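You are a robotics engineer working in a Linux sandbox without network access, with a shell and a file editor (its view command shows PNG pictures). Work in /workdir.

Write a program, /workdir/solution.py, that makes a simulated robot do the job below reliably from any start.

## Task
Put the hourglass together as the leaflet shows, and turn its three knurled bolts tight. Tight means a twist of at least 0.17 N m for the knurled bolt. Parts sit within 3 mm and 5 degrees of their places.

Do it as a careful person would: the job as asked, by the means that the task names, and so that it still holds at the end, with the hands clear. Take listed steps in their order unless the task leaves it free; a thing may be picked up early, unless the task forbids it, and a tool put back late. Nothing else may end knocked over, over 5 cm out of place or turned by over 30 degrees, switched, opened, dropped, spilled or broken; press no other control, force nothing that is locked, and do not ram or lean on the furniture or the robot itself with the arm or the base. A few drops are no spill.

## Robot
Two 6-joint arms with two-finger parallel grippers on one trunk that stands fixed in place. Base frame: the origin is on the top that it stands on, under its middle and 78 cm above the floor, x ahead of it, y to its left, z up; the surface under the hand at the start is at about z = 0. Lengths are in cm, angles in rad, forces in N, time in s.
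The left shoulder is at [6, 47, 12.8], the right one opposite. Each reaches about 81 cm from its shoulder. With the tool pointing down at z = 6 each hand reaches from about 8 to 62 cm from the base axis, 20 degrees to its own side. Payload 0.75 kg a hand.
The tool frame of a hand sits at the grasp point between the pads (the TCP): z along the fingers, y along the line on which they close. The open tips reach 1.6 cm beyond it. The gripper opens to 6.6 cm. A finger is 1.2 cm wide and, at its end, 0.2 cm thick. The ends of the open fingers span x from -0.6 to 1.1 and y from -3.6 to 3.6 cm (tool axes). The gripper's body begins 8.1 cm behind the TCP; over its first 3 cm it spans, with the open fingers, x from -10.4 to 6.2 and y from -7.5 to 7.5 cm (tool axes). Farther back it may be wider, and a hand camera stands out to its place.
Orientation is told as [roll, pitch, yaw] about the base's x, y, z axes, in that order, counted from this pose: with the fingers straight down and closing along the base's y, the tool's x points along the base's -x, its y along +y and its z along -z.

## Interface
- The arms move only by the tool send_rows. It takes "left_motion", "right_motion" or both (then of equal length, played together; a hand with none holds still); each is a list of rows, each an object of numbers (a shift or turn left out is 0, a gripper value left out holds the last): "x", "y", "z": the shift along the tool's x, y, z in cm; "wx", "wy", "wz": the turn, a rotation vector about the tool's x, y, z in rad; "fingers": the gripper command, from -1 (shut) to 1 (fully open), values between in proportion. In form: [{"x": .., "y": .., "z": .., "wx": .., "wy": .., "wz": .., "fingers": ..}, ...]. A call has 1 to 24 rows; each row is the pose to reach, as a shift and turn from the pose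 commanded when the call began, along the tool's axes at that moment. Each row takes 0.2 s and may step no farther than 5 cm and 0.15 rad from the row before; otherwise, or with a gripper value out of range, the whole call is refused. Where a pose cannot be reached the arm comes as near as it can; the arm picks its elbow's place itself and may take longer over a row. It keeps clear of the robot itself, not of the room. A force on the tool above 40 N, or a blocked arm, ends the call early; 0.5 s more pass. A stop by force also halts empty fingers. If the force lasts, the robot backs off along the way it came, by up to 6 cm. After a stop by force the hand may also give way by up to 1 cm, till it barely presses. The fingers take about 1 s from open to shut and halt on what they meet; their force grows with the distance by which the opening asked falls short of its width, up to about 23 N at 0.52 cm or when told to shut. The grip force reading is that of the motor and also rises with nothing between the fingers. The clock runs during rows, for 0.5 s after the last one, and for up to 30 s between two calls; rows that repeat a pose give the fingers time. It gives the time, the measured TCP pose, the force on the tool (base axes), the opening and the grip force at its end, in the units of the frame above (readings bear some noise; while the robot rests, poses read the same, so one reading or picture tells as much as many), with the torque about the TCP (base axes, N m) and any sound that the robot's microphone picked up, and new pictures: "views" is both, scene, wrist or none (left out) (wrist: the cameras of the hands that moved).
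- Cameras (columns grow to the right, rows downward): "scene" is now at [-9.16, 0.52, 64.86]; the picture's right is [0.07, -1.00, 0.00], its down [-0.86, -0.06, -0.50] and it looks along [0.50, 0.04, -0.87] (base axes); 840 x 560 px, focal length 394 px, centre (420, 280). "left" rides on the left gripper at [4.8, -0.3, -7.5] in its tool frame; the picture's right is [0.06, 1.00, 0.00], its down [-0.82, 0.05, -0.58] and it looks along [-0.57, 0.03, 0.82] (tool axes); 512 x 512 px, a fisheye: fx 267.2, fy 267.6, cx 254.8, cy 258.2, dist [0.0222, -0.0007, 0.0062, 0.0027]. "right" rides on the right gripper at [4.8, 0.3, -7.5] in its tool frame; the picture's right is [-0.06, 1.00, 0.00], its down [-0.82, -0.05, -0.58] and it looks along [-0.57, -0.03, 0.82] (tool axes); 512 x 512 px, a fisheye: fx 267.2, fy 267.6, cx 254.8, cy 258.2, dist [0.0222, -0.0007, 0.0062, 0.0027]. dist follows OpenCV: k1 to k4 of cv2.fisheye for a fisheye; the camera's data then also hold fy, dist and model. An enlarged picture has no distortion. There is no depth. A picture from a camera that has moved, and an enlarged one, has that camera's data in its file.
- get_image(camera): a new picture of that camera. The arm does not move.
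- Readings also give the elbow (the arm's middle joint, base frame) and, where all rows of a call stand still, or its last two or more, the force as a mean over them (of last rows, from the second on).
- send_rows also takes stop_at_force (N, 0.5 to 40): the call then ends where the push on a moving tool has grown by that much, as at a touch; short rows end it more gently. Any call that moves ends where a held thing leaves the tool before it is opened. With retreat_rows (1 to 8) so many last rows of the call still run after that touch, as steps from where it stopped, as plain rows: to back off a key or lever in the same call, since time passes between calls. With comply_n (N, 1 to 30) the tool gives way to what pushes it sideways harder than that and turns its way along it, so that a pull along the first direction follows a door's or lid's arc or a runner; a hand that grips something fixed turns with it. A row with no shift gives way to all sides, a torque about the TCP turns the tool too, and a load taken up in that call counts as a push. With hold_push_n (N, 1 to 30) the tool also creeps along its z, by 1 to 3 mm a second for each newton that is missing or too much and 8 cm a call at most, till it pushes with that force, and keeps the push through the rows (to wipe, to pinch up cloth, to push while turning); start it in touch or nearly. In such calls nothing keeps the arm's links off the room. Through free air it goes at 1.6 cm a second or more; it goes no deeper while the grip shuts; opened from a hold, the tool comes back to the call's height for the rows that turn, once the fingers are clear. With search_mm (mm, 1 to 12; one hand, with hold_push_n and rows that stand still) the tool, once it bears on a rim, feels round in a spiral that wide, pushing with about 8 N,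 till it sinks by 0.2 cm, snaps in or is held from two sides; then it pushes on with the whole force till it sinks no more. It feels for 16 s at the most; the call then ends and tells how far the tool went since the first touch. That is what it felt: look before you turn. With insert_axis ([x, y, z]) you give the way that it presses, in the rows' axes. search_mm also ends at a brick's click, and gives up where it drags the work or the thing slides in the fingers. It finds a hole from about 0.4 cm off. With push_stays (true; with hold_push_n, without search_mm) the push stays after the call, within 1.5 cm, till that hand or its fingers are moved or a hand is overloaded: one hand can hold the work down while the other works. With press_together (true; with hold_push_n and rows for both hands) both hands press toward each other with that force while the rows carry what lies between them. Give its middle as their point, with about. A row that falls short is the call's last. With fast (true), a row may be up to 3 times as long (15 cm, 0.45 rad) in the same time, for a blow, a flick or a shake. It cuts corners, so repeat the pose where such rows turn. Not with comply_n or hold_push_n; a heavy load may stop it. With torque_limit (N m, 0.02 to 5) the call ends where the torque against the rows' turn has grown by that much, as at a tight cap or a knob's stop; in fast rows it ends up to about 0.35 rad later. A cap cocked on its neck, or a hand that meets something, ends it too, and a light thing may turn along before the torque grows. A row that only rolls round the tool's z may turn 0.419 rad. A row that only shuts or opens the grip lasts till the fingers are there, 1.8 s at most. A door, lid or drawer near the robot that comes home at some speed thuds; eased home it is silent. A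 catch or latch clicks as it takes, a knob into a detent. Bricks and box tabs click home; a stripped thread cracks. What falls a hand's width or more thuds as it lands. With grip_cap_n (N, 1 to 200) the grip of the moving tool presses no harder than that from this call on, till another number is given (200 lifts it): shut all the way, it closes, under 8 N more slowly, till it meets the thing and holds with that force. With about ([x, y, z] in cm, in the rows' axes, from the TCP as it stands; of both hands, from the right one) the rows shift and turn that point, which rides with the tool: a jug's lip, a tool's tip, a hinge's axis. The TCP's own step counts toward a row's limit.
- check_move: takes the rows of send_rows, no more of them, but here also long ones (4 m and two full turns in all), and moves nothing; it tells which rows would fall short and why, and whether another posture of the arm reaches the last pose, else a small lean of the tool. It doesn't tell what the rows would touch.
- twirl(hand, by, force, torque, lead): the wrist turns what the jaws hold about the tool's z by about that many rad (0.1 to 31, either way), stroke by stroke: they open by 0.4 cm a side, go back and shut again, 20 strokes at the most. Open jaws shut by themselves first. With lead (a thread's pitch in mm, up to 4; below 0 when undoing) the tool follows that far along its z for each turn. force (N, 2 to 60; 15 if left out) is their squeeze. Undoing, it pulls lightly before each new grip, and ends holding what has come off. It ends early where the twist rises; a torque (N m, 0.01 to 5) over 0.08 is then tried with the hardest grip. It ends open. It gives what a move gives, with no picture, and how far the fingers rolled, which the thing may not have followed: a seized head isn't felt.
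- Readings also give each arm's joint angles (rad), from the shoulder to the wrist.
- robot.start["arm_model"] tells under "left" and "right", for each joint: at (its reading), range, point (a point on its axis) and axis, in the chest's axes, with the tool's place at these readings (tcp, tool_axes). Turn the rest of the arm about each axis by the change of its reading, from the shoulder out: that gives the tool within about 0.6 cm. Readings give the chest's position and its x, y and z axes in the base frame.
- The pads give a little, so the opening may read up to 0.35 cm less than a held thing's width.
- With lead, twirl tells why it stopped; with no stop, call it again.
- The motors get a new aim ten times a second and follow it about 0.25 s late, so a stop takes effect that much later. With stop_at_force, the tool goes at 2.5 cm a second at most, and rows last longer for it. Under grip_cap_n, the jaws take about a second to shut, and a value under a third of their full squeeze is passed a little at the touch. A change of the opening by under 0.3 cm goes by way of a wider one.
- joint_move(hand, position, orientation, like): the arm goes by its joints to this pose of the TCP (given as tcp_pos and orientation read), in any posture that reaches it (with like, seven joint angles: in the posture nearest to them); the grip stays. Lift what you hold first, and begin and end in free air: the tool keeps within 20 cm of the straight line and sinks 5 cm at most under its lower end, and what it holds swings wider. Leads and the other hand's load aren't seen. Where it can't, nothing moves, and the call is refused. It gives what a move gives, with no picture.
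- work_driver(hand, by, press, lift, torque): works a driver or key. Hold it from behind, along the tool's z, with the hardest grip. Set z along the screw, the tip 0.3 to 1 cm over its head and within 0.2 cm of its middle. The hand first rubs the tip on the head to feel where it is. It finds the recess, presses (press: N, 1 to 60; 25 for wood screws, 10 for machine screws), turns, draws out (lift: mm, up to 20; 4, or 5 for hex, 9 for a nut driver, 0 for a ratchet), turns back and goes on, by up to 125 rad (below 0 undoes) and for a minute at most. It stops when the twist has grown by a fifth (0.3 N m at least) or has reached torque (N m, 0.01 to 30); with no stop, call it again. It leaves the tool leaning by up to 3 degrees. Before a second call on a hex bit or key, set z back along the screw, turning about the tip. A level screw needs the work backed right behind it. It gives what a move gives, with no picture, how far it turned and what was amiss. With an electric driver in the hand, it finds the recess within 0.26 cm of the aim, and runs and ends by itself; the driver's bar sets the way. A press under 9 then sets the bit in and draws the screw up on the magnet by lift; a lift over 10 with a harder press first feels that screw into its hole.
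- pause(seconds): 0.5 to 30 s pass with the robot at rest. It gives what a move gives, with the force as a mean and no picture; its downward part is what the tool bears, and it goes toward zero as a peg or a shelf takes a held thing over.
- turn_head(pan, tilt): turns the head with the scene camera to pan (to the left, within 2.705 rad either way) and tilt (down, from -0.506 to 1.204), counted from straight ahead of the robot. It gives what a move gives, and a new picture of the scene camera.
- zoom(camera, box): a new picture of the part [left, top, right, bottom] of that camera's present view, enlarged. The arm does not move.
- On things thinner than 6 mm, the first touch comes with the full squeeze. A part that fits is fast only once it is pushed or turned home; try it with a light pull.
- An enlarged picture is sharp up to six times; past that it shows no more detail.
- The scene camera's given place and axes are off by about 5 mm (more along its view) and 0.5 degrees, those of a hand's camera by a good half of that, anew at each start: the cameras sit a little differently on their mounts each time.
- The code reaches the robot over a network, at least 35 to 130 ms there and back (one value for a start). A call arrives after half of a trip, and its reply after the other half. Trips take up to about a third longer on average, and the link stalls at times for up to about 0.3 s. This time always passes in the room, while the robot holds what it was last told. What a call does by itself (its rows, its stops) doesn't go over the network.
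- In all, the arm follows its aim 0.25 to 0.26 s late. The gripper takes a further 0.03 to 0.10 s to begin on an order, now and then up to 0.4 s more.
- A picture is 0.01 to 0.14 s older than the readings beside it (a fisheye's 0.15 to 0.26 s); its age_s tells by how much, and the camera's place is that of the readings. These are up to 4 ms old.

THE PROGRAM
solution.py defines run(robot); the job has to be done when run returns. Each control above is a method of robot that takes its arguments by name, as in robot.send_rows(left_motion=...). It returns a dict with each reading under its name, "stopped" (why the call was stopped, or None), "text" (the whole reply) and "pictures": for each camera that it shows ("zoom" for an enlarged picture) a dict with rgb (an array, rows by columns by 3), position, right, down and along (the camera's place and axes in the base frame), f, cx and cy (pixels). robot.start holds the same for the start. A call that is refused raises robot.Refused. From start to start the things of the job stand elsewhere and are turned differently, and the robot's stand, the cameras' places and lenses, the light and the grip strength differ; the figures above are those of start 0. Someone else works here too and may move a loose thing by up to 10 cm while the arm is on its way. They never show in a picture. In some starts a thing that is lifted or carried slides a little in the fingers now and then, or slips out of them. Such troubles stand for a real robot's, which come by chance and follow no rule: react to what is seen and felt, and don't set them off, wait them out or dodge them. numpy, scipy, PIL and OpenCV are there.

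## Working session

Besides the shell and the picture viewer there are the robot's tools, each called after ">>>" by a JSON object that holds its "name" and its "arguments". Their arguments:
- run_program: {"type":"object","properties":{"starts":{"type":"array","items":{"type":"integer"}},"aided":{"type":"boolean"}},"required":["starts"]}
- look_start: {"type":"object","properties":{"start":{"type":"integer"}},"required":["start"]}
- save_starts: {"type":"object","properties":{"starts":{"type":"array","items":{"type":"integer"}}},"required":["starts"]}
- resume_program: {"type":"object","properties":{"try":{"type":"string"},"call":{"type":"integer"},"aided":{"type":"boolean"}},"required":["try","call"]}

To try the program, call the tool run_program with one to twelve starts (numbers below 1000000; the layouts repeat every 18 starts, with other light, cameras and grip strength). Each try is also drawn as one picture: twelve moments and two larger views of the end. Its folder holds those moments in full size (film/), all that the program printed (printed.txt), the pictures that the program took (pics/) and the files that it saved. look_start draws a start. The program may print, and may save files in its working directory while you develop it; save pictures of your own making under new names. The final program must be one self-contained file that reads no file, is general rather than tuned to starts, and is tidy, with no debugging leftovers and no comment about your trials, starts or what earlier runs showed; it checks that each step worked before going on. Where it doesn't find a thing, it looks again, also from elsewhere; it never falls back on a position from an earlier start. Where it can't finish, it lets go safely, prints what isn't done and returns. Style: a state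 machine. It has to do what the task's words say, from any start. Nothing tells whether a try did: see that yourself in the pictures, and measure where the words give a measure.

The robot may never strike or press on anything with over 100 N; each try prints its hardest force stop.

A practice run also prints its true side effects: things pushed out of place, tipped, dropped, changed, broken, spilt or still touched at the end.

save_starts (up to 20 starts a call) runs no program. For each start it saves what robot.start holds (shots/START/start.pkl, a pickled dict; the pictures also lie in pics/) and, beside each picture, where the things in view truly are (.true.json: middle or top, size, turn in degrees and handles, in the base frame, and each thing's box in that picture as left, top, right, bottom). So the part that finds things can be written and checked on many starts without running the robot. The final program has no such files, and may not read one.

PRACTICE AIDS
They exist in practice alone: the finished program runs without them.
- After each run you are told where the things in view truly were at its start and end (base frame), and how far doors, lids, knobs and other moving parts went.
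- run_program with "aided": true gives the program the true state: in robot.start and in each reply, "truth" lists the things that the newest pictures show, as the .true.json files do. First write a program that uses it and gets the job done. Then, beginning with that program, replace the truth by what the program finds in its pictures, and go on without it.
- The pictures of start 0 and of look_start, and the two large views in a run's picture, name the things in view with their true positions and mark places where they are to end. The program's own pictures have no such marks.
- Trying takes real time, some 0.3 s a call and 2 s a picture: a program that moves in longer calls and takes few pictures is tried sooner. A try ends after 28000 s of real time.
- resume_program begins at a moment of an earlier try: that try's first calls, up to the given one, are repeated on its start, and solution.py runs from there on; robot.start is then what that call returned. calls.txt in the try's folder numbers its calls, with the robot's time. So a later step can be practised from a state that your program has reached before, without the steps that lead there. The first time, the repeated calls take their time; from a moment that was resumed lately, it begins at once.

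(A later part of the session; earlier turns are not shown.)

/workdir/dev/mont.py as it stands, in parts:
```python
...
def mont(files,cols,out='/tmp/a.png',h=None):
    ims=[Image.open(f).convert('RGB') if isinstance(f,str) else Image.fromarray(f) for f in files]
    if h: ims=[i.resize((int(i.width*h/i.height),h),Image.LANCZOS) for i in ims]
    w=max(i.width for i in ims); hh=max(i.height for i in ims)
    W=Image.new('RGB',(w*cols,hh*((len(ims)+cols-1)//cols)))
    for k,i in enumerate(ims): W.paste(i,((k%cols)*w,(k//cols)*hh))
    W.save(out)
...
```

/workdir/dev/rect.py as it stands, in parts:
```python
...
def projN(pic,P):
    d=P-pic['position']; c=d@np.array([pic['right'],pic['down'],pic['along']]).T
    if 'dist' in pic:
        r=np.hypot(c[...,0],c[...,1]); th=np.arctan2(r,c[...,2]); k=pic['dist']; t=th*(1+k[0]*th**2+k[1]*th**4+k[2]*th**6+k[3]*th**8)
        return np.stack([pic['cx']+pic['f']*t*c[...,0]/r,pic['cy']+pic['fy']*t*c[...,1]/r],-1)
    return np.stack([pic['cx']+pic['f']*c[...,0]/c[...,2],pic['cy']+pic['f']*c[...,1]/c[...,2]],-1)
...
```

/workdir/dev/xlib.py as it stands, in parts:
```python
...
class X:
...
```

View /tmp/a.png

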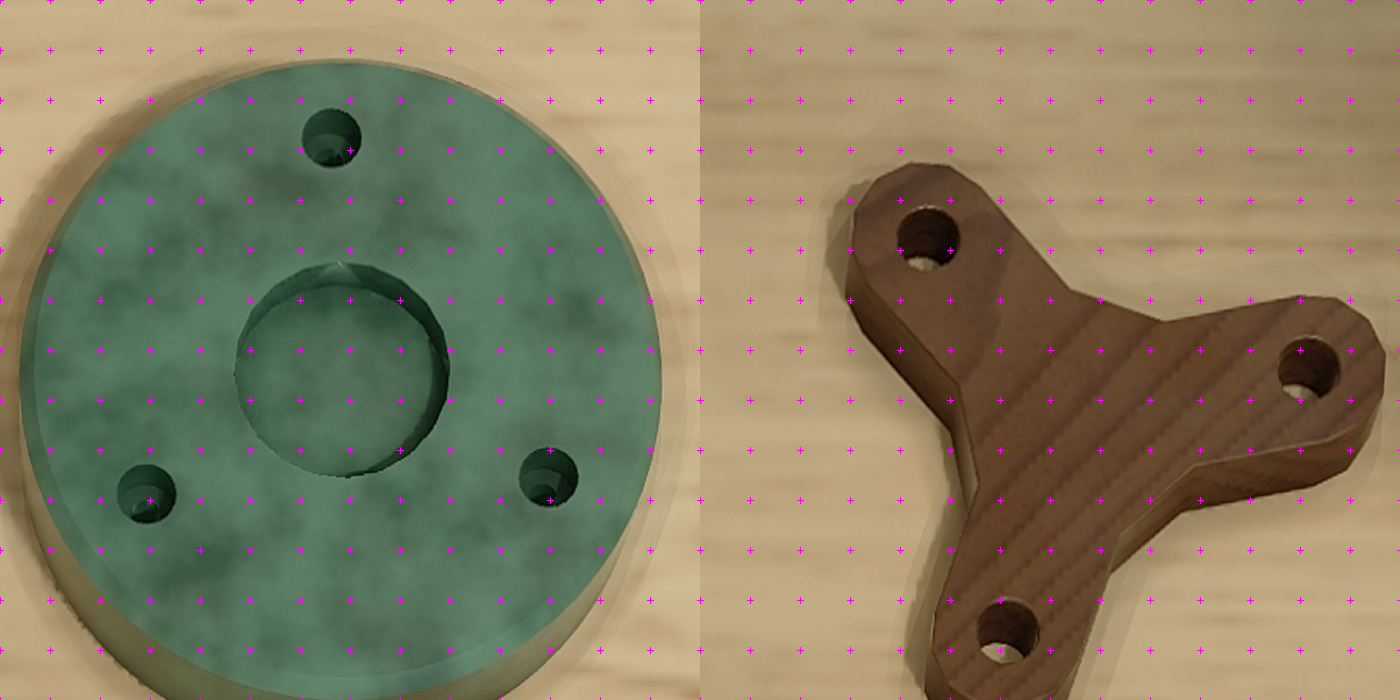

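```bash
mkdir -p /workdir/src; cd /workdir; cat > src/a_head.py <<'E'
"""Assembles the hourglass: cork ring, sand glass, cork ring, three pillars, top plate, three bolts.

Parts are found in the scene camera and located by fitting their outlines to the pictures of the
scene camera and the hand cameras. A state machine runs through the leaflet's steps; each step is
checked before the next one begins. Lengths are in cm, angles in rad.
"""
import itertools
import math

import cv2
import numpy as np
from scipy.spatial.transform import Rotation

UP = np.array([0.0, 0.0, 1.0])


# ---------------------------------------------------------------------------- rigid motions

def rot_x(a):
    c, s = math.cos(a), math.sin(a)
    return np.array([[1, 0, 0], [0, c, -s], [0, s, c]])


def rot_y(a):
    c, s = math.cos(a), math.sin(a)
    return np.array([[c, 0, s], [0, 1, 0], [-s, 0, c]])


def rot_z(a):
    c, s = math.cos(a), math.sin(a)
    return np.array([[c, -s, 0], [s, c, 0], [0, 0, 1]])


def rot_vec(w):
    return cv2.Rodrigues(np.array(w, float))[0]


def vec_of(R):
    return Rotation.from_matrix(R[:3, :3]).as_rotvec()


def pose(p=(0, 0, 0), R=None):
    T = np.eye(4)
    T[:3, 3] = p
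    if R is not None:
        T[:3, :3] = R
    return T


def inverse(T):
    return pose(-T[:3, :3].T @ T[:3, 3], T[:3, :3].T)


def apply(T, P):
    return np.asarray(P, float) @ T[:3, :3].T + T[:3, 3]


def shifted(T, d):
    return pose(T[:3, 3] + d, T[:3, :3])


def twist(x):
    """The small motion with shift x[:3] and rotation vector x[3:]."""
    return pose(x[:3], rot_vec(x[3:6]))


def norm(v):
    return float(np.linalg.norm(v))


def unit(v):
    return v / np.maximum(np.linalg.norm(v, axis=-1, keepdims=True), 1e-12)


def wrap(a, period=2 * math.pi):
    return (a + period / 2) % period - period / 2


def turn_onto(a, b):
    """The shortest rotation that takes direction a to direction b."""
    axis = np.cross(a, b)
    return rot_vec(unit(axis) * math.atan2(norm(axis), a @ b))


def lean(T):
    return math.acos(np.clip(T[2, 2], -1, 1))


def heading(T):
    return math.atan2(T[1, 0], T[0, 0])

E
cat > src/b_shapes.py <<'E'

# ---------------------------------------------------------------------------- shapes of the parts

OUTLINE, CREASE, HOLE = 0, 1, 2


class Lathe:
    """A solid of revolution. Its profile (radius, height) runs from the bottom outward and up."""

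    def __init__(self, profile, creases=(), holes=(), skip=(), spacing=0.2):
        self.profile = np.array(profile, float)
        step = unit(np.diff(self.profile, axis=0))
        self.normals = np.c_[step[:, 1], -step[:, 0]]
        self.creases, self.holes, self.skip, self.spacing = creases, holes, skip, spacing
        self.radius = self.profile[:, 0].max()
        self.height = self.profile[:, 1].max()

    def edges(self, eye):
        """Edge points seen from eye, with their tangents, outward directions and kinds."""
        found = []
        closed = np.allclose(self.profile[0], self.profile[-1])
        count = len(self.normals)
        for i in range(0 if closed else 1, count):
            r, z = self.profile[i]
            a, b = self.normals[i - 1], self.normals[i]
            if i in self.skip or a[0] * b[1] - a[1] * b[0] < 1e-6:
                continue
            phi = np.linspace(0, 2 * math.pi, max(20, int(2 * math.pi * r / self.spacing)), False)
            out = np.c_[np.cos(phi), np.sin(phi), 0 * phi]
            reach, rise = out @ eye - r, eye[2] - z
            front_a, front_b = a[0] * reach + a[1] * rise > 0, b[0] * reach + b[1] * rise > 0
            keep = front_a != front_b
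            kind = np.where(keep, OUTLINE, CREASE)
            side = out * (a[0] + b[0]) + UP * (a[1] + b[1])
            if i in self.holes:
                kind, side = kind * 0 + HOLE, -out
            if i in self.creases or i in self.holes:
                keep = front_a | front_b
            found.append(np.c_[out * r + UP * z, np.cross(UP, out), side, kind][keep])
        rho, toward = math.hypot(eye[0], eye[1]), math.atan2(eye[1], eye[0])
        for (r0, z0), (r1, z1), n in zip(self.profile, self.profile[1:], self.normals):
            if n[0] < 0.2:
                continue
            c = (r0 - n[1] * (eye[2] - z0) / n[0]) / max(rho, 1e-6)
            steps = int(math.hypot(r1 - r0, z1 - z0) / self.spacing)
            if abs(c) >= 1 or steps < 1:
                continue
            t = (np.arange(steps)[:, None] + 0.5) / steps
            for phi in (toward + math.acos(c), toward - math.acos(c)):
                out = np.array([math.cos(phi), math.sin(phi), 0])
                a, b = out * r0 + UP * z0, out * r1 + UP * z1
                rest = np.r_[unit(b - a), out * n[0] + UP * n[1], OUTLINE]
                found.append(np.c_[a + t * (b - a), np.tile(rest, (steps, 1))])
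        return np.vstack(found)

    def hides(self, P, eye):
        """Which of the points P the solid hides from eye."""
        d = unit(eye - P)
        far = np.linalg.norm(eye - P, axis=1)
        hidden = np.zeros(len(P), bool)
        dd, pd, pp = (d[:, :2] ** 2).sum(1), (P[:, :2] * d[:, :2]).sum(1), (P[:, :2] ** 2).sum(1)
        with np.errstate(divide="ignore", invalid="ignore"):
            for (r0, z0), (r1, z1) in zip(self.profile, self.profile[1:]):
                if abs(z1 - z0) < 1e-6:
                    t = (z0 - P[:, 2]) / d[:, 2]
                    rr = pp + 2 * t * pd + t * t * dd
                    hidden |= (t > 0.05) & (t < far) & ((rr - r0 * r0) * (rr - r1 * r1) < 0)
                    continue
                k = (r1 - r0) / (z1 - z0)
                r, dr = r0 + k * (P[:, 2] - z0), k * d[:, 2]
                a, b, c = dd - dr * dr, pd - r * dr, pp - r * r
                root = np.sqrt(b * b - a * c)
                for t in ((-b - root) / a, (-b + root) / a):
                    z = P[:, 2] + t * d[:, 2]
                    hidden |= (t > 0.05) & (t < far) & ((z - z0) * (z - z1) < 0)
        return hidden


class Prism:
    """A flat polygon, counter-clockwise, raised to a height."""

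    def __init__(self, corners, height, spacing=0.25):
        self.corners, self.height = np.array(corners, float), height
        self.sides = np.roll(self.corners, -1, axis=0) - self.corners
        rows = []
        for a, side in zip(self.corners, self.sides):
            steps = max(1, round(norm(side) / spacing))
            for t in (np.arange(steps) + 0.5) / steps:
                along = unit(side)
                rows.append([*(a + t * side), 0, *along, 0, along[1], -along[0], 0, OUTLINE])
        self.rim = np.array(rows)

    def edges(self, eye):
        facing = ((eye - self.rim[:, :3]) * self.rim[:, 6:9]).sum(1) > 0
        top, bottom = self.rim.copy(), self.rim.copy()
        top[:, 2], top[:, 8], bottom[:, 8] = self.height, 1, -1
        return np.vstack([top[facing != (eye[2] > self.height)], bottom[facing != (eye[2] < 0)]])

    def hides(self, P, eye):
        d = eye - P
        rel = self.corners[None] - P[:, None, :2]
        with np.errstate(divide="ignore", invalid="ignore"):
            det = d[:, None, 0] * self.sides[:, 1] - d[:, None, 1] * self.sides[:, 0]
            t = (rel[..., 0] * self.sides[:, 1] - rel[..., 1] * self.sides[:, 0]) / det
            s = (rel[..., 0] * d[:, None, 1] - rel[..., 1] * d[:, None, 0]) / det
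            z = P[:, None, 2] + t * d[:, None, 2]
            crossing = (s >= 0) & (s < 1)
            hidden = (crossing & (t > 0.003) & (t < 1) & (z > 0) & (z < self.height)).any(1)
            for level in (0, self.height):
                at = (level - P[:, 2]) / d[:, 2]
                inside = (crossing & (t > at[:, None])).sum(1) % 2 == 1
                hidden |= inside & (at > 0.003) & (at < 1)
        return hidden


class Drilled:
    """A solid with three holes in its top, on the circle of the pillars."""

    def __init__(self, solid, hole_radius):
        self.solid, self.height = solid, solid.height
        phi = np.linspace(0, 2 * math.pi, 24, False)
        out = np.c_[np.cos(phi), np.sin(phi), 0 * phi]
        self.rims = np.vstack([np.c_[seat + UP * self.height + out * hole_radius, np.cross(UP, out),
                                     -out, 0 * phi + HOLE] for seat in SEATS])

    def edges(self, eye):
        return np.vstack([self.solid.edges(eye), self.rims[:len(self.rims) * int(eye[2] > self.height)]])

    def hides(self, P, eye):
        return self.solid.hides(P, eye)


def mirrored(half, height):
    return half + [(r, height - z) for r, z in reversed(half)]


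def plate_outline():
    end = [(SEAT_RADIUS + 1.53 * math.cos(a), 1.53 * math.sin(a)) for a in np.radians(range(-90, 91, 30))]
    arm = np.array([(2.0, -1.5)] + end + [(2.0, 1.5)])
    return np.vstack([arm @ rot_z(k * THIRD)[:2, :2].T for k in range(3)])


THIRD = 2 * math.pi / 3
SEAT_RADIUS = 4.63
SEATS = [rot_z(k * THIRD)[:, 0] * SEAT_RADIUS for k in range(3)]
BASE = Drilled(Lathe([(0, 0), (6.4, 0), (6.4, 2.25), (6.15, 2.5), (2.15, 2.5), (2.15, 1.8), (0, 1.8)],
                     creases=(2,), holes=(4,), skip=(1,), spacing=0.3), 0.6)
RING = Lathe([(1.22, 0), (2.1, 0), (2.1, 1.7), (1.22, 1.7), (1.22, 0)])
PILLAR = Lathe(mirrored([(0, 0), (0.43, 0), (0.525, 0.1), (0.525, 0.6), (0.89, 0.6), (0.89, 1.9),
                         (0.75, 2.2), (0.89, 2.5)], 13.1))
GLASS = Lathe(mirrored([(0, 0), (1.15, 0), (1.15, 1.1), (2.2, 1.6), (2.5, 2.5), (2.2, 3.6), (0.3, 5.5)], 11.2))
BOLT = Lathe([(0, 0), (0.25, 0), (0.25, 14), (1.25, 14), (1.25, 15.6), (1.1, 15.8), (0, 15.8)])
PLATE = Drilled(Prism(plate_outline(), 1.2), 0.625)

E
cat > src/c_fit.py <<'E'

# ---------------------------------------------------------------------------- pictures and outline fitting

class View:
    """One picture with its lens. Points are given in the camera's own frame."""

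    def __init__(self, picture):
        self.rgb = picture["rgb"]
        self.given = pose(picture["position"], Rotation.from_matrix(
            np.array([picture["right"], picture["down"], picture["along"]]).T).as_matrix())
        self.focal = np.array([picture["f"], picture.get("fy", picture["f"])], float)
        self.centre = np.array([picture["cx"], picture["cy"]], float) - 0.5
        self.dist = picture.get("dist")
        self.size = np.array(self.rgb.shape[1::-1])
        self.smooth = cv2.GaussianBlur(self.rgb.astype(np.float32), (0, 0), 0.8)

    def bend(self, theta):
        return theta * (1 + sum(k * theta ** (2 * i + 2) for i, k in enumerate(self.dist)))

    def project(self, C):
        if self.dist is None:
            return self.centre + self.focal * C[..., :2] / np.maximum(C[..., 2:], 1e-3)
        r = np.maximum(np.hypot(C[..., :1], C[..., 1:2]), 1e-9)
        return self.centre + self.focal * C[..., :2] / r * self.bend(np.arctan2(r, C[..., 2:]))

    def rays(self, U):
        m = (np.asarray(U, float) - self.centre) / self.focal
        if self.dist is None:
            return unit(np.concatenate([m, np.ones_like(m[..., :1])], -1))
        r = np.maximum(np.linalg.norm(m, axis=-1, keepdims=True), 1e-9)
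        theta = r
        for _ in range(6):
            theta = theta * r / self.bend(theta)
        return np.concatenate([m / r * np.sin(theta), np.cos(theta)], -1)

    def shows(self, U, margin=2):
        inside = ((U > margin) & (U < self.size - 1 - margin)).all(-1)
        if self.dist is not None:
            inside &= np.linalg.norm(U - self.centre, axis=-1) < 285 - margin
        return inside

    def colours(self, U):
        U = U.astype(np.float32)
        return cv2.remap(self.smooth, U[..., 0], U[..., 1], cv2.INTER_LINEAR, borderMode=cv2.BORDER_REPLICATE)


def tone(rgb):
    """Brightness, redness and yellowness on a logarithmic scale."""
    c = np.log(rgb + 10.0)
    return np.stack([c.mean(-1), c[..., 0] - c[..., 1], c[..., 1] - c[..., 2]], -1)


class Trace:
    """The edges of one body in one picture, and where the picture has edges near them."""

    def __init__(self, view, shape, T, blockers, reach, weigh):
        self.view = view
        eye = inverse(T)[:3, 3]
        rows = shape.edges(eye)
        C = apply(T, rows[:, :3])
        U = view.project(C)
        seen = view.shows(U) & (C[:, 2] > 1)
        seen &= ~shape.hides(rows[:, :3] + 0.02 * unit(rows[:, 6:9]), eye)
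        for other, T_other in blockers:
            back = inverse(T_other)
            seen &= ~other.hides(apply(back, C), back[:3, 3])
        rows, C, U = rows[seen], C[seen], U[seen]
        self.points, self.kind, self.start = rows[:, :3], rows[:, 9], U
        self.count = len(rows)
        if not self.count:
            return
        along = unit(view.project(C + 0.01 * rows[:, 3:6] @ T[:3, :3].T) - U)
        normal = np.c_[along[:, 1], -along[:, 0]]
        outward = view.project(C + 0.01 * rows[:, 6:9] @ T[:3, :3].T) - U
        self.normal = normal * np.where((normal * outward).sum(1) < 0, -1, 1)[:, None]
        span = int(reach) + 5
        self.steps = np.arange(-span, span + 1.0)
        line = U[:, None] + self.steps[None, :, None] * self.normal[:, None]
        colours = sum(view.colours(line + s * along[:, None]) for s in (-1.2, 0, 1.2)) / 3
        self.strength = weigh(colours, self) * view.shows(line)
        s = self.strength
        left, mid, right = s[:, :-2], s[:, 1:-1], s[:, 2:]
        self.peak = np.where((mid > left) & (mid >= right), mid, 0)
        self.offset = self.steps[1:-1] + 0.5 * (right - left) / np.maximum(2 * mid - left - right, 1e-6)

    def moved(self, T):
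        """How far each edge point lies along its normal when the body is at T."""
        return ((self.view.project(apply(T, self.points)) - self.start) * self.normal).sum(1)

    def match(self, at, width):
        """The likeliest picture edge for each point, and the trust in it."""
        score = self.peak * np.exp(-0.5 * ((self.offset - at[:, None]) / width) ** 2)
        best = score.argmax(1)[:, None]
        top = np.take_along_axis(score, best, 1)[:, 0]
        return np.take_along_axis(self.offset, best, 1)[:, 0], top / (top + 0.25)


def slope(values):
    """Change across three pixels along the second axis."""
    change = np.zeros_like(values)
    change[:, 1:-1] = values[:, 2:] - values[:, :-2]
    return change


def plain_edges(colours, trace):
    change = slope(tone(colours))
    size = np.linalg.norm(change * [1, 2.5, 2], axis=-1)
    size = np.where((trace.kind == HOLE)[:, None], np.maximum(-change[..., 0], 0) * 1.5, size)
    return np.tanh(np.maximum(size - 0.03, 0) / 0.3)


class Sight:
    """A body to be fitted in a picture: place(x) gives its pose in the camera for parameters x."""

    def __init__(self, view, shape, place, weigh=plain_edges, blockers=lambda x: ()):
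        self.view, self.shape, self.place, self.weigh, self.blockers = view, shape, place, weigh, blockers
        self.support, self.count = 0.0, 0

    def trace(self, x, reach):
        return Trace(self.view, self.shape, self.place(x), self.blockers(x), reach, self.weigh)


def fit(sights, sigma, widths, x=None):
    """Parameters (prior: zero, spread sigma) that lay the bodies' edges on the pictures' edges.

    widths are the search widths of the successive rounds, as angles seen from the camera.
    """
    sigma = np.asarray(sigma, float)
    x = np.zeros(len(sigma)) if x is None else np.array(x, float)
    information = np.diag(sigma ** -2.0)
    for angle in widths:
        traced = []
        for sight in sights:
            width = max(angle * sight.view.focal[0], 1.0)
            trace = sight.trace(x, 2.5 * width)
            sight.count, sight.support, sight.last = trace.count, 0.0, trace
            if trace.count:
                slopes = np.array([trace.moved(sight.place(x + 1e-3 * d)) * 1e3 for d in np.eye(len(x))]).T
                traced.append((sight, trace, slopes, width))
        step = np.zeros(len(x))
        for shrink in (1, 0.8, 0.6, 0.5):
            information, pull = np.diag(sigma ** -2.0), -(x + step) / sigma ** 2
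            for sight, trace, slopes, width in traced:
                at = slopes @ step
                target, trust = trace.match(at, width)
                scale = max(0.6 * width * shrink, 0.5)
                weight = trust / (1 + ((target - at) / scale) ** 2) / (3 * scale) ** 2
                information += slopes.T @ (slopes * weight[:, None])
                pull += slopes.T @ (weight * (target - at))
                sight.support = float(np.mean((trust > 0.3) & (np.abs(target - at) < max(width, 1.2))))
                trace.target, trace.trust, trace.at = target, trust, at
            step += np.linalg.solve(information, pull)
        x += step
    return x, np.linalg.inv(information)

E
cat > dev/dv.py <<'E'
import sys,glob,pickle,os
sys.path.insert(0,'/workdir/dev'); from mont import mont
for f in sorted(glob.glob('/workdir/src/*.py')): exec(compile(open(f).read(),f,'exec'))
np.set_printoptions(precision=3,suppress=True,linewidth=170)
def draw(sights,x=None,scale=1,crop=False,gain=1.4):
    v=sights[0].view
    im=np.clip(255*(v.rgb/255.)**(1/gain),0,255).astype(np.uint8); im=cv2.resize(im,None,fx=scale,fy=scale,interpolation=cv2.INTER_CUBIC); al=[]
    for s in sights:
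        t=s.trace(x,3) if x is not None else s.last
        if not t.count: continue
        tg,tr=t.match(np.zeros(t.count),1.2); al.append(t.start)
        for u,a,b in zip(t.start,tg,tr):
            c=(0,255,0) if b>0.3 and abs(a)<1.2 else (255,0,255)
            cv2.circle(im,tuple(np.round(((u+.5)*scale-.5)*16).astype(int)),14,c,-1,cv2.LINE_AA,4)
    if crop and al:
        al=np.vstack(al)*scale; c=(al.min(0)+al.max(0))/2; h=max(al.max(0)-al.min(0))/2+20
        im=cv2.getRectSubPix(im,(int(2*h),int(2*h)),tuple(c)); im=cv2.resize(im,(crop,crop),interpolation=cv2.INTER_AREA if 2*h>crop else cv2.INTER_CUBIC)
    return im
E
cat > /tmp/t.py <<'E'
exec(open('/workdir/dev/dv.py').read())
ims=[];out={}
for st in (0,1,3,8):
    L=pickle.load(open(f'runs/005_start{st}/log.pkl','rb'))
    S=pickle.load(open(f'shots/{st}/start.pkl','rb'))
    tb=[t for t in L[2]['r']['truth'] if 'base' in t['name']][0]
    TB=pose([*tb['centre'][:2],0],rot_z(np.radians(tb['yaw']+90)))
    for l in L:
        if not(l['tag']=='err' or (l['tag']=='geo' and l['name']=='zoom')): continue
        h,pic=list(l['r']['pictures'].items())[0]; v=View(pic)
        T0=inverse(v.given)@TB
        # coarse: green blob
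        g=v.smooth; m=((g[...,1]>1.25*g[...,0])&(g[...,1]>25)).astype(np.uint8); n,lab,stt,cen=cv2.connectedComponentsWithStats(m)
        c=apply(T0,[0,0,2.4]); u=v.project(c); d=np.linalg.norm(cen-u,axis=1)+1e4*(stt[:,4]<800); d[0]=1e9; k=d.argmin()
        ys,xs=np.nonzero(lab==k); U=v.project(apply(T0,np.array([[6.4*np.cos(a),6.4*np.sin(a),2.3] for a in np.arange(0,6.28,.1)])))
        mm=np.zeros_like(m); cv2.fillPoly(mm,[U.astype(np.int32)],1); y2,x2=np.nonzero(mm)
        T1=pose(R=turn_onto(v.rays([x2.mean(),y2.mean()]),v.rays(cen[k])))@T0
        s=Sight(v,BASE,lambda x:T1@twist(x))
        x,C=fit([s],[1,1,1,.1,.1,.1],[.03,.02,.012,.006,.003,.002,.001])
        T=s.place(x); cam=TB@inverse(T)
        w=np.degrees(vec_of(cam[:3,:3]@v.given[:3,:3].T)); E=cam@inverse(v.given)
        if h!='zoom':
            tcp=np.array(l['last'][h+'_tcp_pos']); q=np.array(l['last'][h+'_joint angles'])[[0,1,3,4,5,6]]
            print(st,h,f'{s.support:.2f}','q',q.round(2),'w',w.round(1),'dtcp',(apply(E,tcp)-tcp).round(2),'sd',np.degrees(np.sqrt(np.diag(C))[3:]).round(1))
            out.setdefault((st,h),[]).append((q,v.given,cam,l['last'],s.support))
        else: print(st,'scene',s.support,w,cam[:3,3]-v.given[:3,3])
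        if st==0: ims.append(draw([s],x,2,400))
mont(ims[:16],4); pickle.dump(out,open('/tmp/err.pkl','wb'))
E
python3 /tmp/t.py
```

```text
0 scene 0.9735849056603774 [-0.339 -0.527  0.441] [ 0.062 -0.11  -0.778]
0 right 0.92 q [ 1.08  0.02  1.7   0.    1.03 -0.  ] w [2.2 0.8 1.4] dtcp [-0.26 -0.09  0.3 ] sd [0.6 0.6 0.5]
0 right 0.93 q [ 1.08  0.29  1.33 -0.    1.44  0.  ] w [3.7 0.8 2.1] dtcp [-0.34 -0.34  0.23] sd [0.8 0.8 0.5]
0 right 0.84 q [ 1.08 -0.46  2.32  0.    0.61 -0.01] w [1.  0.5 0.9] dtcp [-0.07 -0.11  0.62] sd [0.5 0.4 0.7]
0 right 0.88 q [ 0.9   0.13  1.57  0.32  1.21 -0.95] w [3.2 0.2 0.7] dtcp [-0.21 -0.12  0.36] sd [0.6 0.7 0.6]
0 right 0.94 q [ 1.25  0.13  1.57 -0.32  1.21  0.95] w [1.4 0.8 1.9] dtcp [-0.47 -0.08  0.02] sd [0.7 0.6 0.5]
0 right 0.88 q [ 1.02  0.39  1.18  0.09  1.58 -1.46] w [4.1 0.9 0.6] dtcp [-0.47 -0.48  0.13] sd [0.8 0.9 0.6]
0 right 0.92 q [ 1.14  0.39  1.18 -0.09  1.58  1.45] w [1.7 0.5 2.1] dtcp [-0.53  0.16  0.17] sd [0.9 0.8 0.5]
0 right 0.91 q [ 1.08  0.36  1.46 -0.    1.23  0.  ] w [2.7 0.6 1.5] dtcp [-0.35  0.06  0.13] sd [0.5 0.5 0.3]
0 right 0.80 q [ 1.08  0.19  1.96  0.    0.56 -0.  ] w [1.6 0.3 0.2] dtcp [0.02 0.05 0.12] sd [0.3 0.3 0.3]
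0 right 0.91 q [ 1.08 -0.    1.77  0.    0.96 -0.  ] w [2.  0.8 1.4] dtcp [-0.15 -0.06  0.37] sd [0.6 0.6 0.5]
0 right 0.94 q [ 1.08 -0.18  1.73  0.    1.23 -0.  ] w [1.9 0.9 1.8] dtcp [-0.27 -0.06  0.47] sd [0.8 0.8 0.7]
0 left 0.87 q [ 1.17  0.37  1.22  0.    1.16 -0.  ] w [ 1.  -6.6 -0.1] dtcp [-0.74 -0.69  0.36] sd [0.6 0.6 0.5]
0 left 0.88 q [1.17 0.78 0.5  0.   1.77 0.  ] w [ 0.5 -6.9  1.8] dtcp [-0.7  -0.55  0.26] sd [0.8 0.8 0.5]
0 left 0.80 q [ 1.17 -0.11  2.02  0.    0.57 -0.  ] w [ 1.7 -5.2 -3. ] dtcp [-0.97 -0.9   0.69] sd [0.4 0.4 0.8]
0 left 0.91 q [ 1.31  0.49  1.03 -0.3   1.37  0.86] w [ 0.5 -6.6 -0.5] dtcp [-0.69 -1.17  0.84] sd [0.6 0.6 0.5]
0 left 0.84 q [ 1.03  0.5   1.03  0.3   1.37 -0.86] w [ 0.8 -6.6  1.5] dtcp [-0.67 -0.06 -0.46] sd [0.7 0.7 0.6]
0 left 0.89 q [ 1.16  0.77  0.77  0.01  1.52 -0.01] w [ 1.2 -6.9  0. ] dtcp [-0.51 -0.72  0.13] sd [0.5 0.5 0.4]
0 left 0.74 q [ 1.17  0.46  1.52 -0.    0.72 -0.  ] w [ 0.9 -5.6 -3.3] dtcp [-0.98 -0.99  0.1 ] sd [0.3 0.3 0.3]
0 left 0.88 q [ 1.17  0.33  1.35 -0.    1.06 -0.  ] w [ 1.2 -6.3 -0.6] dtcp [-0.69 -0.84  0.34] sd [0.6 0.6 0.5]
0 left 0.85 q [ 1.16  0.15  1.35  0.    1.28 -0.  ] w [ 1.7 -6.5  0.3] dtcp [-0.61 -0.87  0.62] sd [0.8 0.8 0.8]
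1 scene 0.9471698113207547 [-0.195 -0.046 -0.215] [-0.816 -0.209 -0.441]
1 right 0.94 q [ 1.1   0.17  1.52  0.    1.07 -0.  ] w [-0.2  3.3  0.8] dtcp [ 0.2  -1.07  0.09] sd [0.6 0.6 0.5]
1 right 0.94 q [ 1.1   0.46  1.07  0.    1.52 -0.  ] w [0.6 3.4 1.1] dtcp [ 0.02 -1.21  0.31] sd [0.8 0.8 0.5]
1 right 0.14 q [ 1.1  -0.3   2.19 -0.    0.58  0.  ] w [-1.2  5.5  1.6] dtcp [-0.24  0.08 -0.63] sd [1.1 1.3 2.9]
1 right 0.89 q [ 0.94  0.28  1.36  0.31  1.26 -0.91] w [1.  3.  1.1] dtcp [-0.02 -0.89  0.48] sd [0.6 0.7 0.6]
1 right 0.95 q [ 1.26  0.29  1.35 -0.31  1.26  0.91] w [-1.2  2.8 -0.1] dtcp [ 0.14 -1.16 -0.13] sd [0.7 0.6 0.5]
1 right 0.86 q [ 1.04  0.58  0.87  0.1   1.69 -1.44] w [1.3 4.  1.9] dtcp [ 0.2  -1.35  0.39] sd [0.8 0.8 0.6]
1 right 0.94 q [ 1.15  0.6   0.86 -0.09  1.7   1.44] w [-0.8  2.9  1.1] dtcp [-0.05 -0.9   0.31] sd [0.9 0.9 0.5]
1 right 0.92 q [ 1.1   0.54  1.2  -0.    1.34  0.  ] w [-0.   3.   0.2] dtcp [ 0.02 -0.9   0.25] sd [0.5 0.5 0.4]
1 right 0.75 q [ 1.1   0.3   1.78 -0.    0.61  0.  ] w [-1.1  2.9 -0.8] dtcp [ 0.45 -0.79 -0.12] sd [0.3 0.3 0.3]
1 right 0.93 q [1.1  0.14 1.6  0.   0.98 0.  ] w [-0.5  3.4  0.4] dtcp [ 0.28 -0.92  0.07] sd [0.6 0.6 0.5]
1 right 0.94 q [ 1.1  -0.04  1.58 -0.    1.24 -0.  ] w [-0.4  3.6  1.3] dtcp [ 0.18 -1.01  0.19] sd [0.8 0.8 0.7]
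1 left 0.83 q [ 1.12  0.24  1.42 -0.    1.09  0.  ] w [-1.5 -0.9  2.1] dtcp [-0.52 -0.41  0.42] sd [0.7 0.6 0.6]
1 left 0.84 q [ 1.12  0.55  0.92 -0.    1.59  0.  ] w [-2.  -1.4  2. ] dtcp [-0.54 -0.41  0.25] sd [0.8 0.8 0.6]
1 left 0.80 q [ 1.12 -0.23  2.13  0.    0.58 -0.  ] w [-0.4  0.3  0.7] dtcp [-0.21 -0.3   1.  ] sd [0.5 0.4 0.9]
1 left 0.88 q [ 1.27  0.35  1.26 -0.3   1.29  0.89] w [-1.3 -0.3  0.4] dtcp [-0.39 -0.41  0.3 ] sd [0.7 0.6 0.6]
1 left 0.77 q [ 0.97  0.36  1.25  0.3   1.29 -0.89] w [-2.5 -0.8 -1.3] dtcp [-0.26 -0.11  0.33] sd [0.7 0.7 0.7]
1 left 0.89 q [ 1.17  0.7   0.66 -0.1   1.78  1.43] w [-0.2 -1.   1.3] dtcp [-0.31 -0.75  0.21] sd [0.9 0.8 0.5]
1 left 0.13 q [ 1.07  0.71  0.65  0.1   1.78 -1.43] w [-2.9  9.4 -2.1] dtcp [ 0.59 -0.48  0.48] sd [1.9 2.5 1.5]
1 left 0.80 q [ 1.12  0.63  1.07  0.    1.39 -0.01] w [-1.2 -0.8  1.6] dtcp [-0.2  -0.55  0.12] sd [0.5 0.5 0.3]
1 left 0.69 q [ 1.12  0.36  1.68  0.    0.65 -0.01] w [-1.2 -0.1  0.8] dtcp [-0.05 -0.35  0.33] sd [0.3 0.3 0.4]
1 left 0.84 q [ 1.12  0.22  1.51  0.    1.01 -0.  ] w [-1.3 -0.7  2.1] dtcp [-0.41 -0.48  0.49] sd [0.6 0.6 0.6]
1 left 0.85 q [ 1.11  0.03  1.5   0.    1.25 -0.  ] w [-0.8 -0.2  1.7] dtcp [-0.52 -0.69  0.77] sd [0.8 0.8 1. ]
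3 scene 0.9811320754716981 [ 0.096 -0.692 -0.344] [-0.016  0.099 -1.118]
3 right 0.93 q [ 1.04  0.02  1.7   0.    1.02 -0.  ] w [ 0.2 -2.3  0.3] dtcp [-0.48  0.06  0.7 ] sd [0.7 0.6 0.5]
3 right 0.91 q [1.04 0.28 1.34 0.   1.43 0.  ] w [ 0.9 -2.7  0.1] dtcp [-0.33 -0.01  0.62] sd [0.9 0.8 0.5]
3 right 0.82 q [ 1.03 -0.46  2.32  0.02  0.62 -0.02] w [-0.4 -1.6  0.4] dtcp [-0.66  0.06  0.91] sd [0.5 0.5 0.8]
3 right 0.89 q [ 0.87  0.13  1.58  0.32  1.2  -0.95] w [-0.1 -2.3 -0.8] dtcp [-0.43 -0.38  0.3 ] sd [0.6 0.7 0.6]
3 right 0.92 q [ 1.22  0.13  1.57 -0.32  1.21  0.95] w [ 0.7 -2.4  0.9] dtcp [-0.5   0.43  0.77] sd [0.7 0.6 0.5]
3 right 0.86 q [ 0.98  0.39  1.19  0.1   1.57 -1.46] w [ 1.2 -2.8 -1.9] dtcp [-0.3  -0.58  0.4 ] sd [0.8 1.  0.6]
3 right 0.91 q [ 1.11  0.39  1.18 -0.1   1.57  1.46] w [-0.6 -3.2 -0.3] dtcp [-0.11  0.8   0.72] sd [0.8 0.8 0.5]
3 right 0.89 q [ 1.04  0.37  1.45  0.    1.25 -0.  ] w [ 0.5 -2.8  0.2] dtcp [-0.31  0.19  0.54] sd [0.6 0.5 0.4]
3 right 0.75 q [ 1.04  0.18  1.97  0.01  0.55 -0.01] w [ 0.1 -1.7  0.8] dtcp [-0.61  0.27  0.46] sd [0.3 0.3 0.4]
3 right 0.92 q [ 1.04 -0.    1.78  0.    0.95 -0.  ] w [ 0.1 -2.2  0.4] dtcp [-0.44  0.21  0.65] sd [0.6 0.6 0.5]
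3 right 0.92 q [ 1.04 -0.19  1.74  0.    1.23 -0.  ] w [-0.  -2.1  0.2] dtcp [-0.27  0.05  0.83] sd [0.8 0.8 0.7]
3 left 0.86 q [ 1.15  0.42  1.16 -0.    1.18 -0.  ] w [ 1.4 -1.1  1.7] dtcp [-0.1   0.61  0.35] sd [0.6 0.7 0.5]
3 left 0.80 q [ 1.15 -0.07  1.97  0.    0.58 -0.  ] w [2.1 0.2 0. ] dtcp [0.01 0.6  0.46] sd [0.4 0.4 0.8]
3 left 0.91 q [ 1.29  0.55  0.94 -0.29  1.4   0.85] w [ 1.1 -1.3  1.4] dtcp [-0.14  0.42  0.58] sd [0.7 0.6 0.5]
3 left 0.46 q [ 1.02  0.56  0.93  0.29  1.4  -0.84] w [-1.5 -8.  -0.4] dtcp [-2.65  0.86 -1.28] sd [0.8 1.1 1.5]
3 left 0.88 q [ 1.15  0.86  0.61  0.    1.59 -0.01] w [ 1.5 -1.6  1.7] dtcp [0.08 0.48 0.4 ] sd [0.5 0.5 0.4]
3 left 0.70 q [ 1.16  0.51  1.44 -0.    0.76 -0.  ] w [ 1.6 -0.3  0.1] dtcp [0.02 0.51 0.11] sd [0.3 0.3 0.4]
3 left 0.85 q [ 1.15  0.4   1.25 -0.    1.1  -0.  ] w [ 1.7 -0.7  1.4] dtcp [-0.02  0.51  0.35] sd [0.6 0.6 0.5]
3 left 0.86 q [ 1.15  0.2   1.28  0.    1.3  -0.  ] w [ 1.8 -1.   1.5] dtcp [-0.11  0.5   0.53] sd [0.7 0.8 0.8]
8 scene 0.9622641509433962 [-0.045 -0.563  0.463] [-0.578 -0.194 -0.176]
8 right 0.90 q [1.11 0.16 1.54 0.   1.06 0.  ] w [-0.3 -0.1  4.3] dtcp [ 0.07 -0.96  0.52] sd [0.7 0.6 0.5]
8 right 0.93 q [ 1.11  0.44  1.1   0.    1.51 -0.  ] w [1.3 0.7 5. ] dtcp [ 0.01 -1.05  0.65] sd [0.8 0.8 0.5]
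8 right 0.69 q [ 1.12 -0.31  2.21 -0.01  0.58  0.01] w [-1.6 -1.3  3.7] dtcp [ 0.08 -0.98  0.49] sd [0.5 0.5 0.8]
8 right 0.90 q [ 0.95  0.26  1.38  0.31  1.25 -0.92] w [ 1.4 -0.4  3.7] dtcp [ 0.11 -0.88  0.59] sd [0.6 0.7 0.6]
8 right 0.93 q [ 1.27  0.27  1.38 -0.31  1.26  0.91] w [-1.4  0.1  4.4] dtcp [-0.21 -0.89  0.49] sd [0.7 0.6 0.5]
8 right 0.17 q [ 1.06  0.56  0.9   0.1   1.68 -1.44] w [-1.5  5.4  1.9] dtcp [-0.27 -0.8   0.24] sd [2.1 3.3 1.2]
8 right 0.93 q [ 1.17  0.57  0.89 -0.1   1.68  1.44] w [-0.5  0.3  5.3] dtcp [-0.39 -0.54  0.73] sd [0.9 0.8 0.5]
8 right 0.91 q [ 1.12  0.52  1.23 -0.    1.32  0.  ] w [0.6 0.6 4.6] dtcp [ 0.02 -0.67  0.65] sd [0.5 0.5 0.4]
8 right 0.76 q [ 1.11  0.3   1.79 -0.    0.61  0.  ] w [-0.9 -0.6  3.8] dtcp [ 0.13 -0.71  0.36] sd [0.3 0.3 0.3]
8 right 0.89 q [1.12 0.14 1.61 0.   0.98 0.  ] w [-0.6 -0.2  4.4] dtcp [ 0.14 -0.83  0.56] sd [0.6 0.6 0.5]
8 right 0.92 q [ 1.12 -0.05  1.6  -0.    1.24  0.  ] w [-0.5  0.3  4.5] dtcp [ 0.19 -0.85  0.72] sd [0.8 0.8 0.7]
8 left 0.85 q [ 1.13  0.23  1.44  0.    1.09 -0.  ] w [ 3.9 -0.3 -2.5] dtcp [0.43 1.58 0.26] sd [0.7 0.7 0.6]
8 left 0.86 q [1.13 0.54 0.94 0.   1.58 0.  ] w [ 2.5  0.6 -2.6] dtcp [0.39 1.82 0.61] sd [0.8 0.9 0.6]
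8 left 0.80 q [ 1.13 -0.24  2.15  0.    0.57 -0.  ] w [ 5.  -0.2 -2.7] dtcp [0.62 1.37 0.11] sd [0.5 0.4 0.9]
8 left 0.88 q [ 1.28  0.34  1.28 -0.31  1.28  0.9 ] w [ 5.7  0.  -1. ] dtcp [0.67 1.51 0.42] sd [0.7 0.7 0.6]
8 left 0.83 q [ 0.98  0.34  1.28  0.3   1.28 -0.9 ] w [ 0.3 -0.2 -2.4] dtcp [0.07 1.93 0.2 ] sd [0.7 0.7 0.7]
8 left 0.89 q [ 1.18  0.68  0.7  -0.1   1.77  1.43] w [ 5.2  1.4 -3. ] dtcp [0.52 1.17 0.85] sd [1.  0.9 0.5]
8 left 0.13 q [ 1.08  0.68  0.69  0.09  1.77 -1.43] w [ 6.2  8.5 -3.7] dtcp [-1.25  1.73  0.81] sd [2.3 2.7 1.9]
8 left 0.80 q [ 1.13  0.62  1.09  0.    1.38 -0.  ] w [ 3.   0.8 -3.1] dtcp [0.61 1.6  0.55] sd [0.5 0.5 0.4]
8 left 0.68 q [ 1.13  0.36  1.7  -0.01  0.65  0.01] w [ 4.2  0.1 -3.3] dtcp [ 0.8   1.53 -0.05] sd [0.3 0.3 0.4]
8 left 0.84 q [ 1.14  0.2   1.53 -0.    1.    0.  ] w [ 4.1 -0.1 -2.6] dtcp [0.54 1.51 0.21] sd [0.6 0.6 0.6]
8 left 0.84 q [1.14 0.02 1.52 0.   1.25 0.  ] w [ 4.1  0.3 -3. ] dtcp [0.39 1.48 0.5 ] sd [0.7 0.8 0.9]
```

View /tmp/a.png

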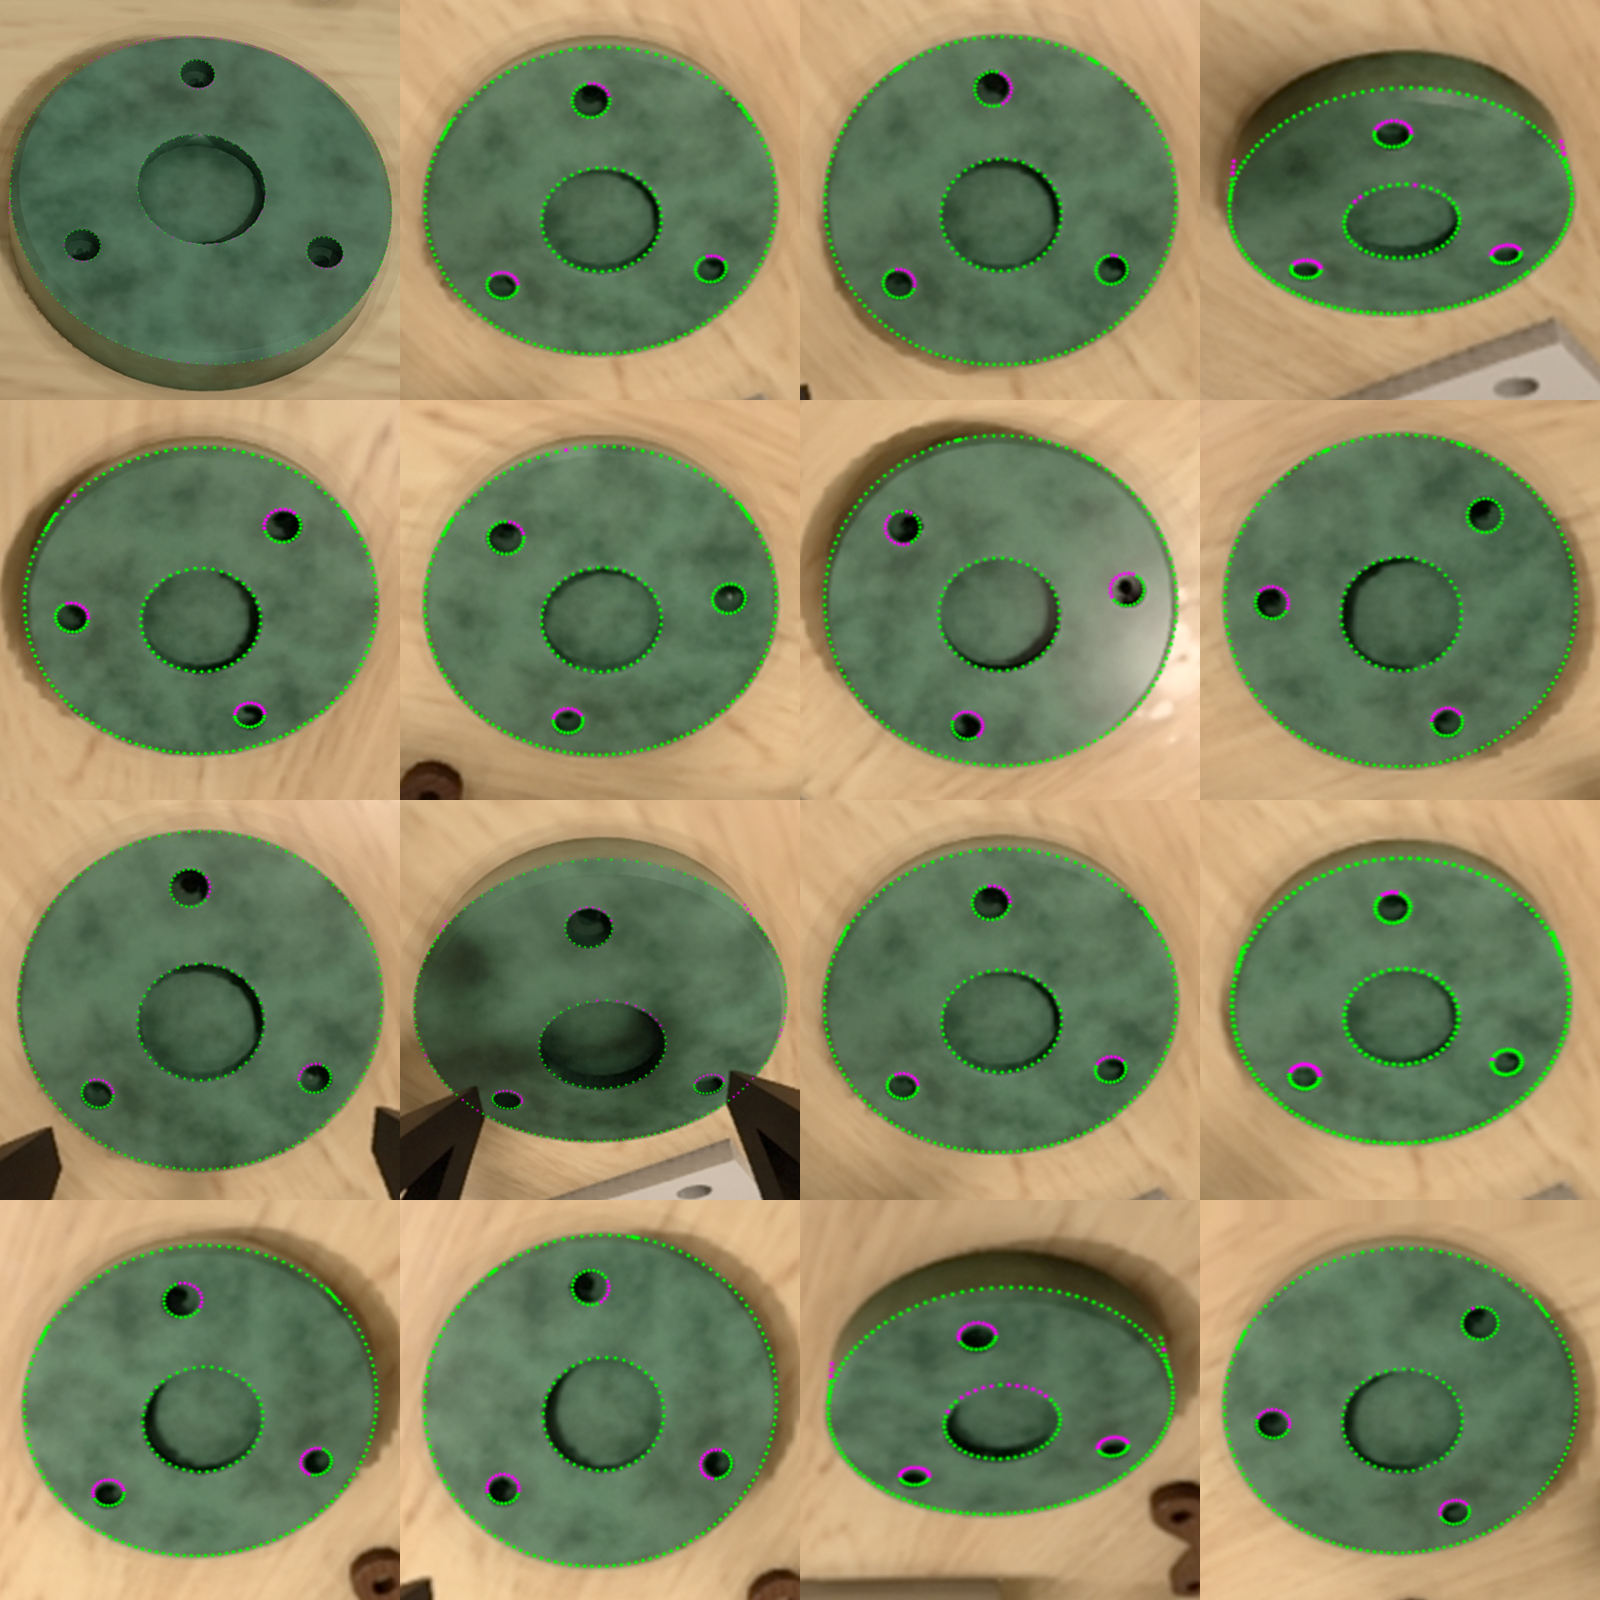

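```bash
cd /workdir; python3 - <<'E'
s=open('src/c_fit.py').read()
a=s.index("        self.strength = weigh("); b=s.index("    def moved(")
s=s[:a]+'''        change = colours[:, 2:] - colours[:, :-2]
        size = np.linalg.norm(change @ CONTRAST, axis=-1)
        left, mid, right = size[:, 1:-3], size[:, 2:-2], size[:, 3:-1]
        inner, outer = colours[:, 1:-5], colours[:, 5:-1]
        score = weigh(inner, outer, self.kind[:, None]) * view.shows(line[:, 3:-3])
        self.peak = np.where((mid > left) & (mid >= right), score, 0)
        nudge = 0.5 * (right - left) / np.maximum(2 * mid - left - right, 1e-6)
        self.offset = steps[3:-3] + np.clip(nudge, -0.5, 0.5)

'''+s[b:]
s=s.replace("self.steps = np","steps = np").replace("self.steps[None","steps[None")
a=s.index("def slope("); b=s.index("class Sight")
s=s[:a]+'''def plain_edges(inner, outer, kind):
    change = tone(outer) - tone(inner)
    size = np.linalg.norm(change * [1, 2.5, 2], axis=-1)
    size = np.where(kind == HOLE, -1.5 * change[..., 0], size)
    return np.tanh(np.maximum(size - 0.04, 0) / 0.4)


'''+s[b:]
s=s.replace('''class View:''','''CONTRAST = np.array([[1 / 3, 1, 0], [1 / 3, -1, 0.8], [1 / 3, 0, -0.8]], np.float32)


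class View:''')
open('src/c_fit.py','w').write(s)
E
cat > /tmp/t2.py <<'E'
exec(open('/workdir/dev/dv.py').read())
from scipy.optimize import least_squares
src=open('/tmp/t.py').read().split('\n',1)[1]
src=src.replace("print(st,h,","0 and print(st,h,").replace("        if st==0:","        obs.append((st,h,v,T,s.last,s.support))\n        if 0:").replace("mont(ims[:16],4);","")
obs=[]; exec(src)
def group(P):
    r=np.hypot(P[:,0],P[:,1]); g=np.where(r>6.3,0,np.where(r>6,1,np.where(r<2.5,2,3))); g[(g==0)&(P[:,2]<2.2)]=4; return g
def deform(P,a):
    g=group(P); P=P.copy(); r=np.hypot(P[:,0],P[:,1])[:,None]; o=np.c_[P[:,:2]/r,0*r]
    P[g==0,2]+=a[0]; P[g==1]+=o[g==1]*a[1]; P[g==2]+=o[g==2]*a[2]
    S=np.array(SEATS); k=np.linalg.norm(P[:,None,:2]-S[None,:,:2],axis=2).argmin(1); c=S[k]+UP*2.5
    P[g==3]+=(unit(S[k])*a[3]+unit(P-c)*a[4])[g==3]
    return P
for name,sel in (('scene',[o for o in obs if o[1]=='zoom']),('wrist',[o for o in obs if o[1]!='zoom' and o[5]>.8 and o[3][2,3]<24][:30])):
    def res(x):
        out=[]
        for i,(st,h,v,T,t,_) in enumerate(sel):
            vv=((v.project(apply(T@twist(x[7+6*i:13+6*i]),deform(t.points,x)))*(1+0)+x[5:7]*0-t.start)*t.normal).sum(1)-t.target
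            out.append(vv[(t.trust>.3)&(abs(t.target-t.at)<2.5)])
        return np.r_[np.concatenate(out),x[:7]*.01]
    r=least_squares(res,np.zeros(7+6*len(sel)),loss='soft_l1',f_scale=.3,max_nfev=12)
    print(name,len(sel),r.x[:5],np.median(abs(r.fun)))
E
python3 /tmp/t2.py
```

```text
Traceback (most recent call last):
  File "/tmp/t2.py", line 5, in <module>
    obs=[]; exec(src)
            ~~~~^^^^^
  File "<string>", line 28
    pickle.dump(out,open('/tmp/err.pkl','wb'))
                                              ^
IndentationError: unindent does not match any outer indentation level
```

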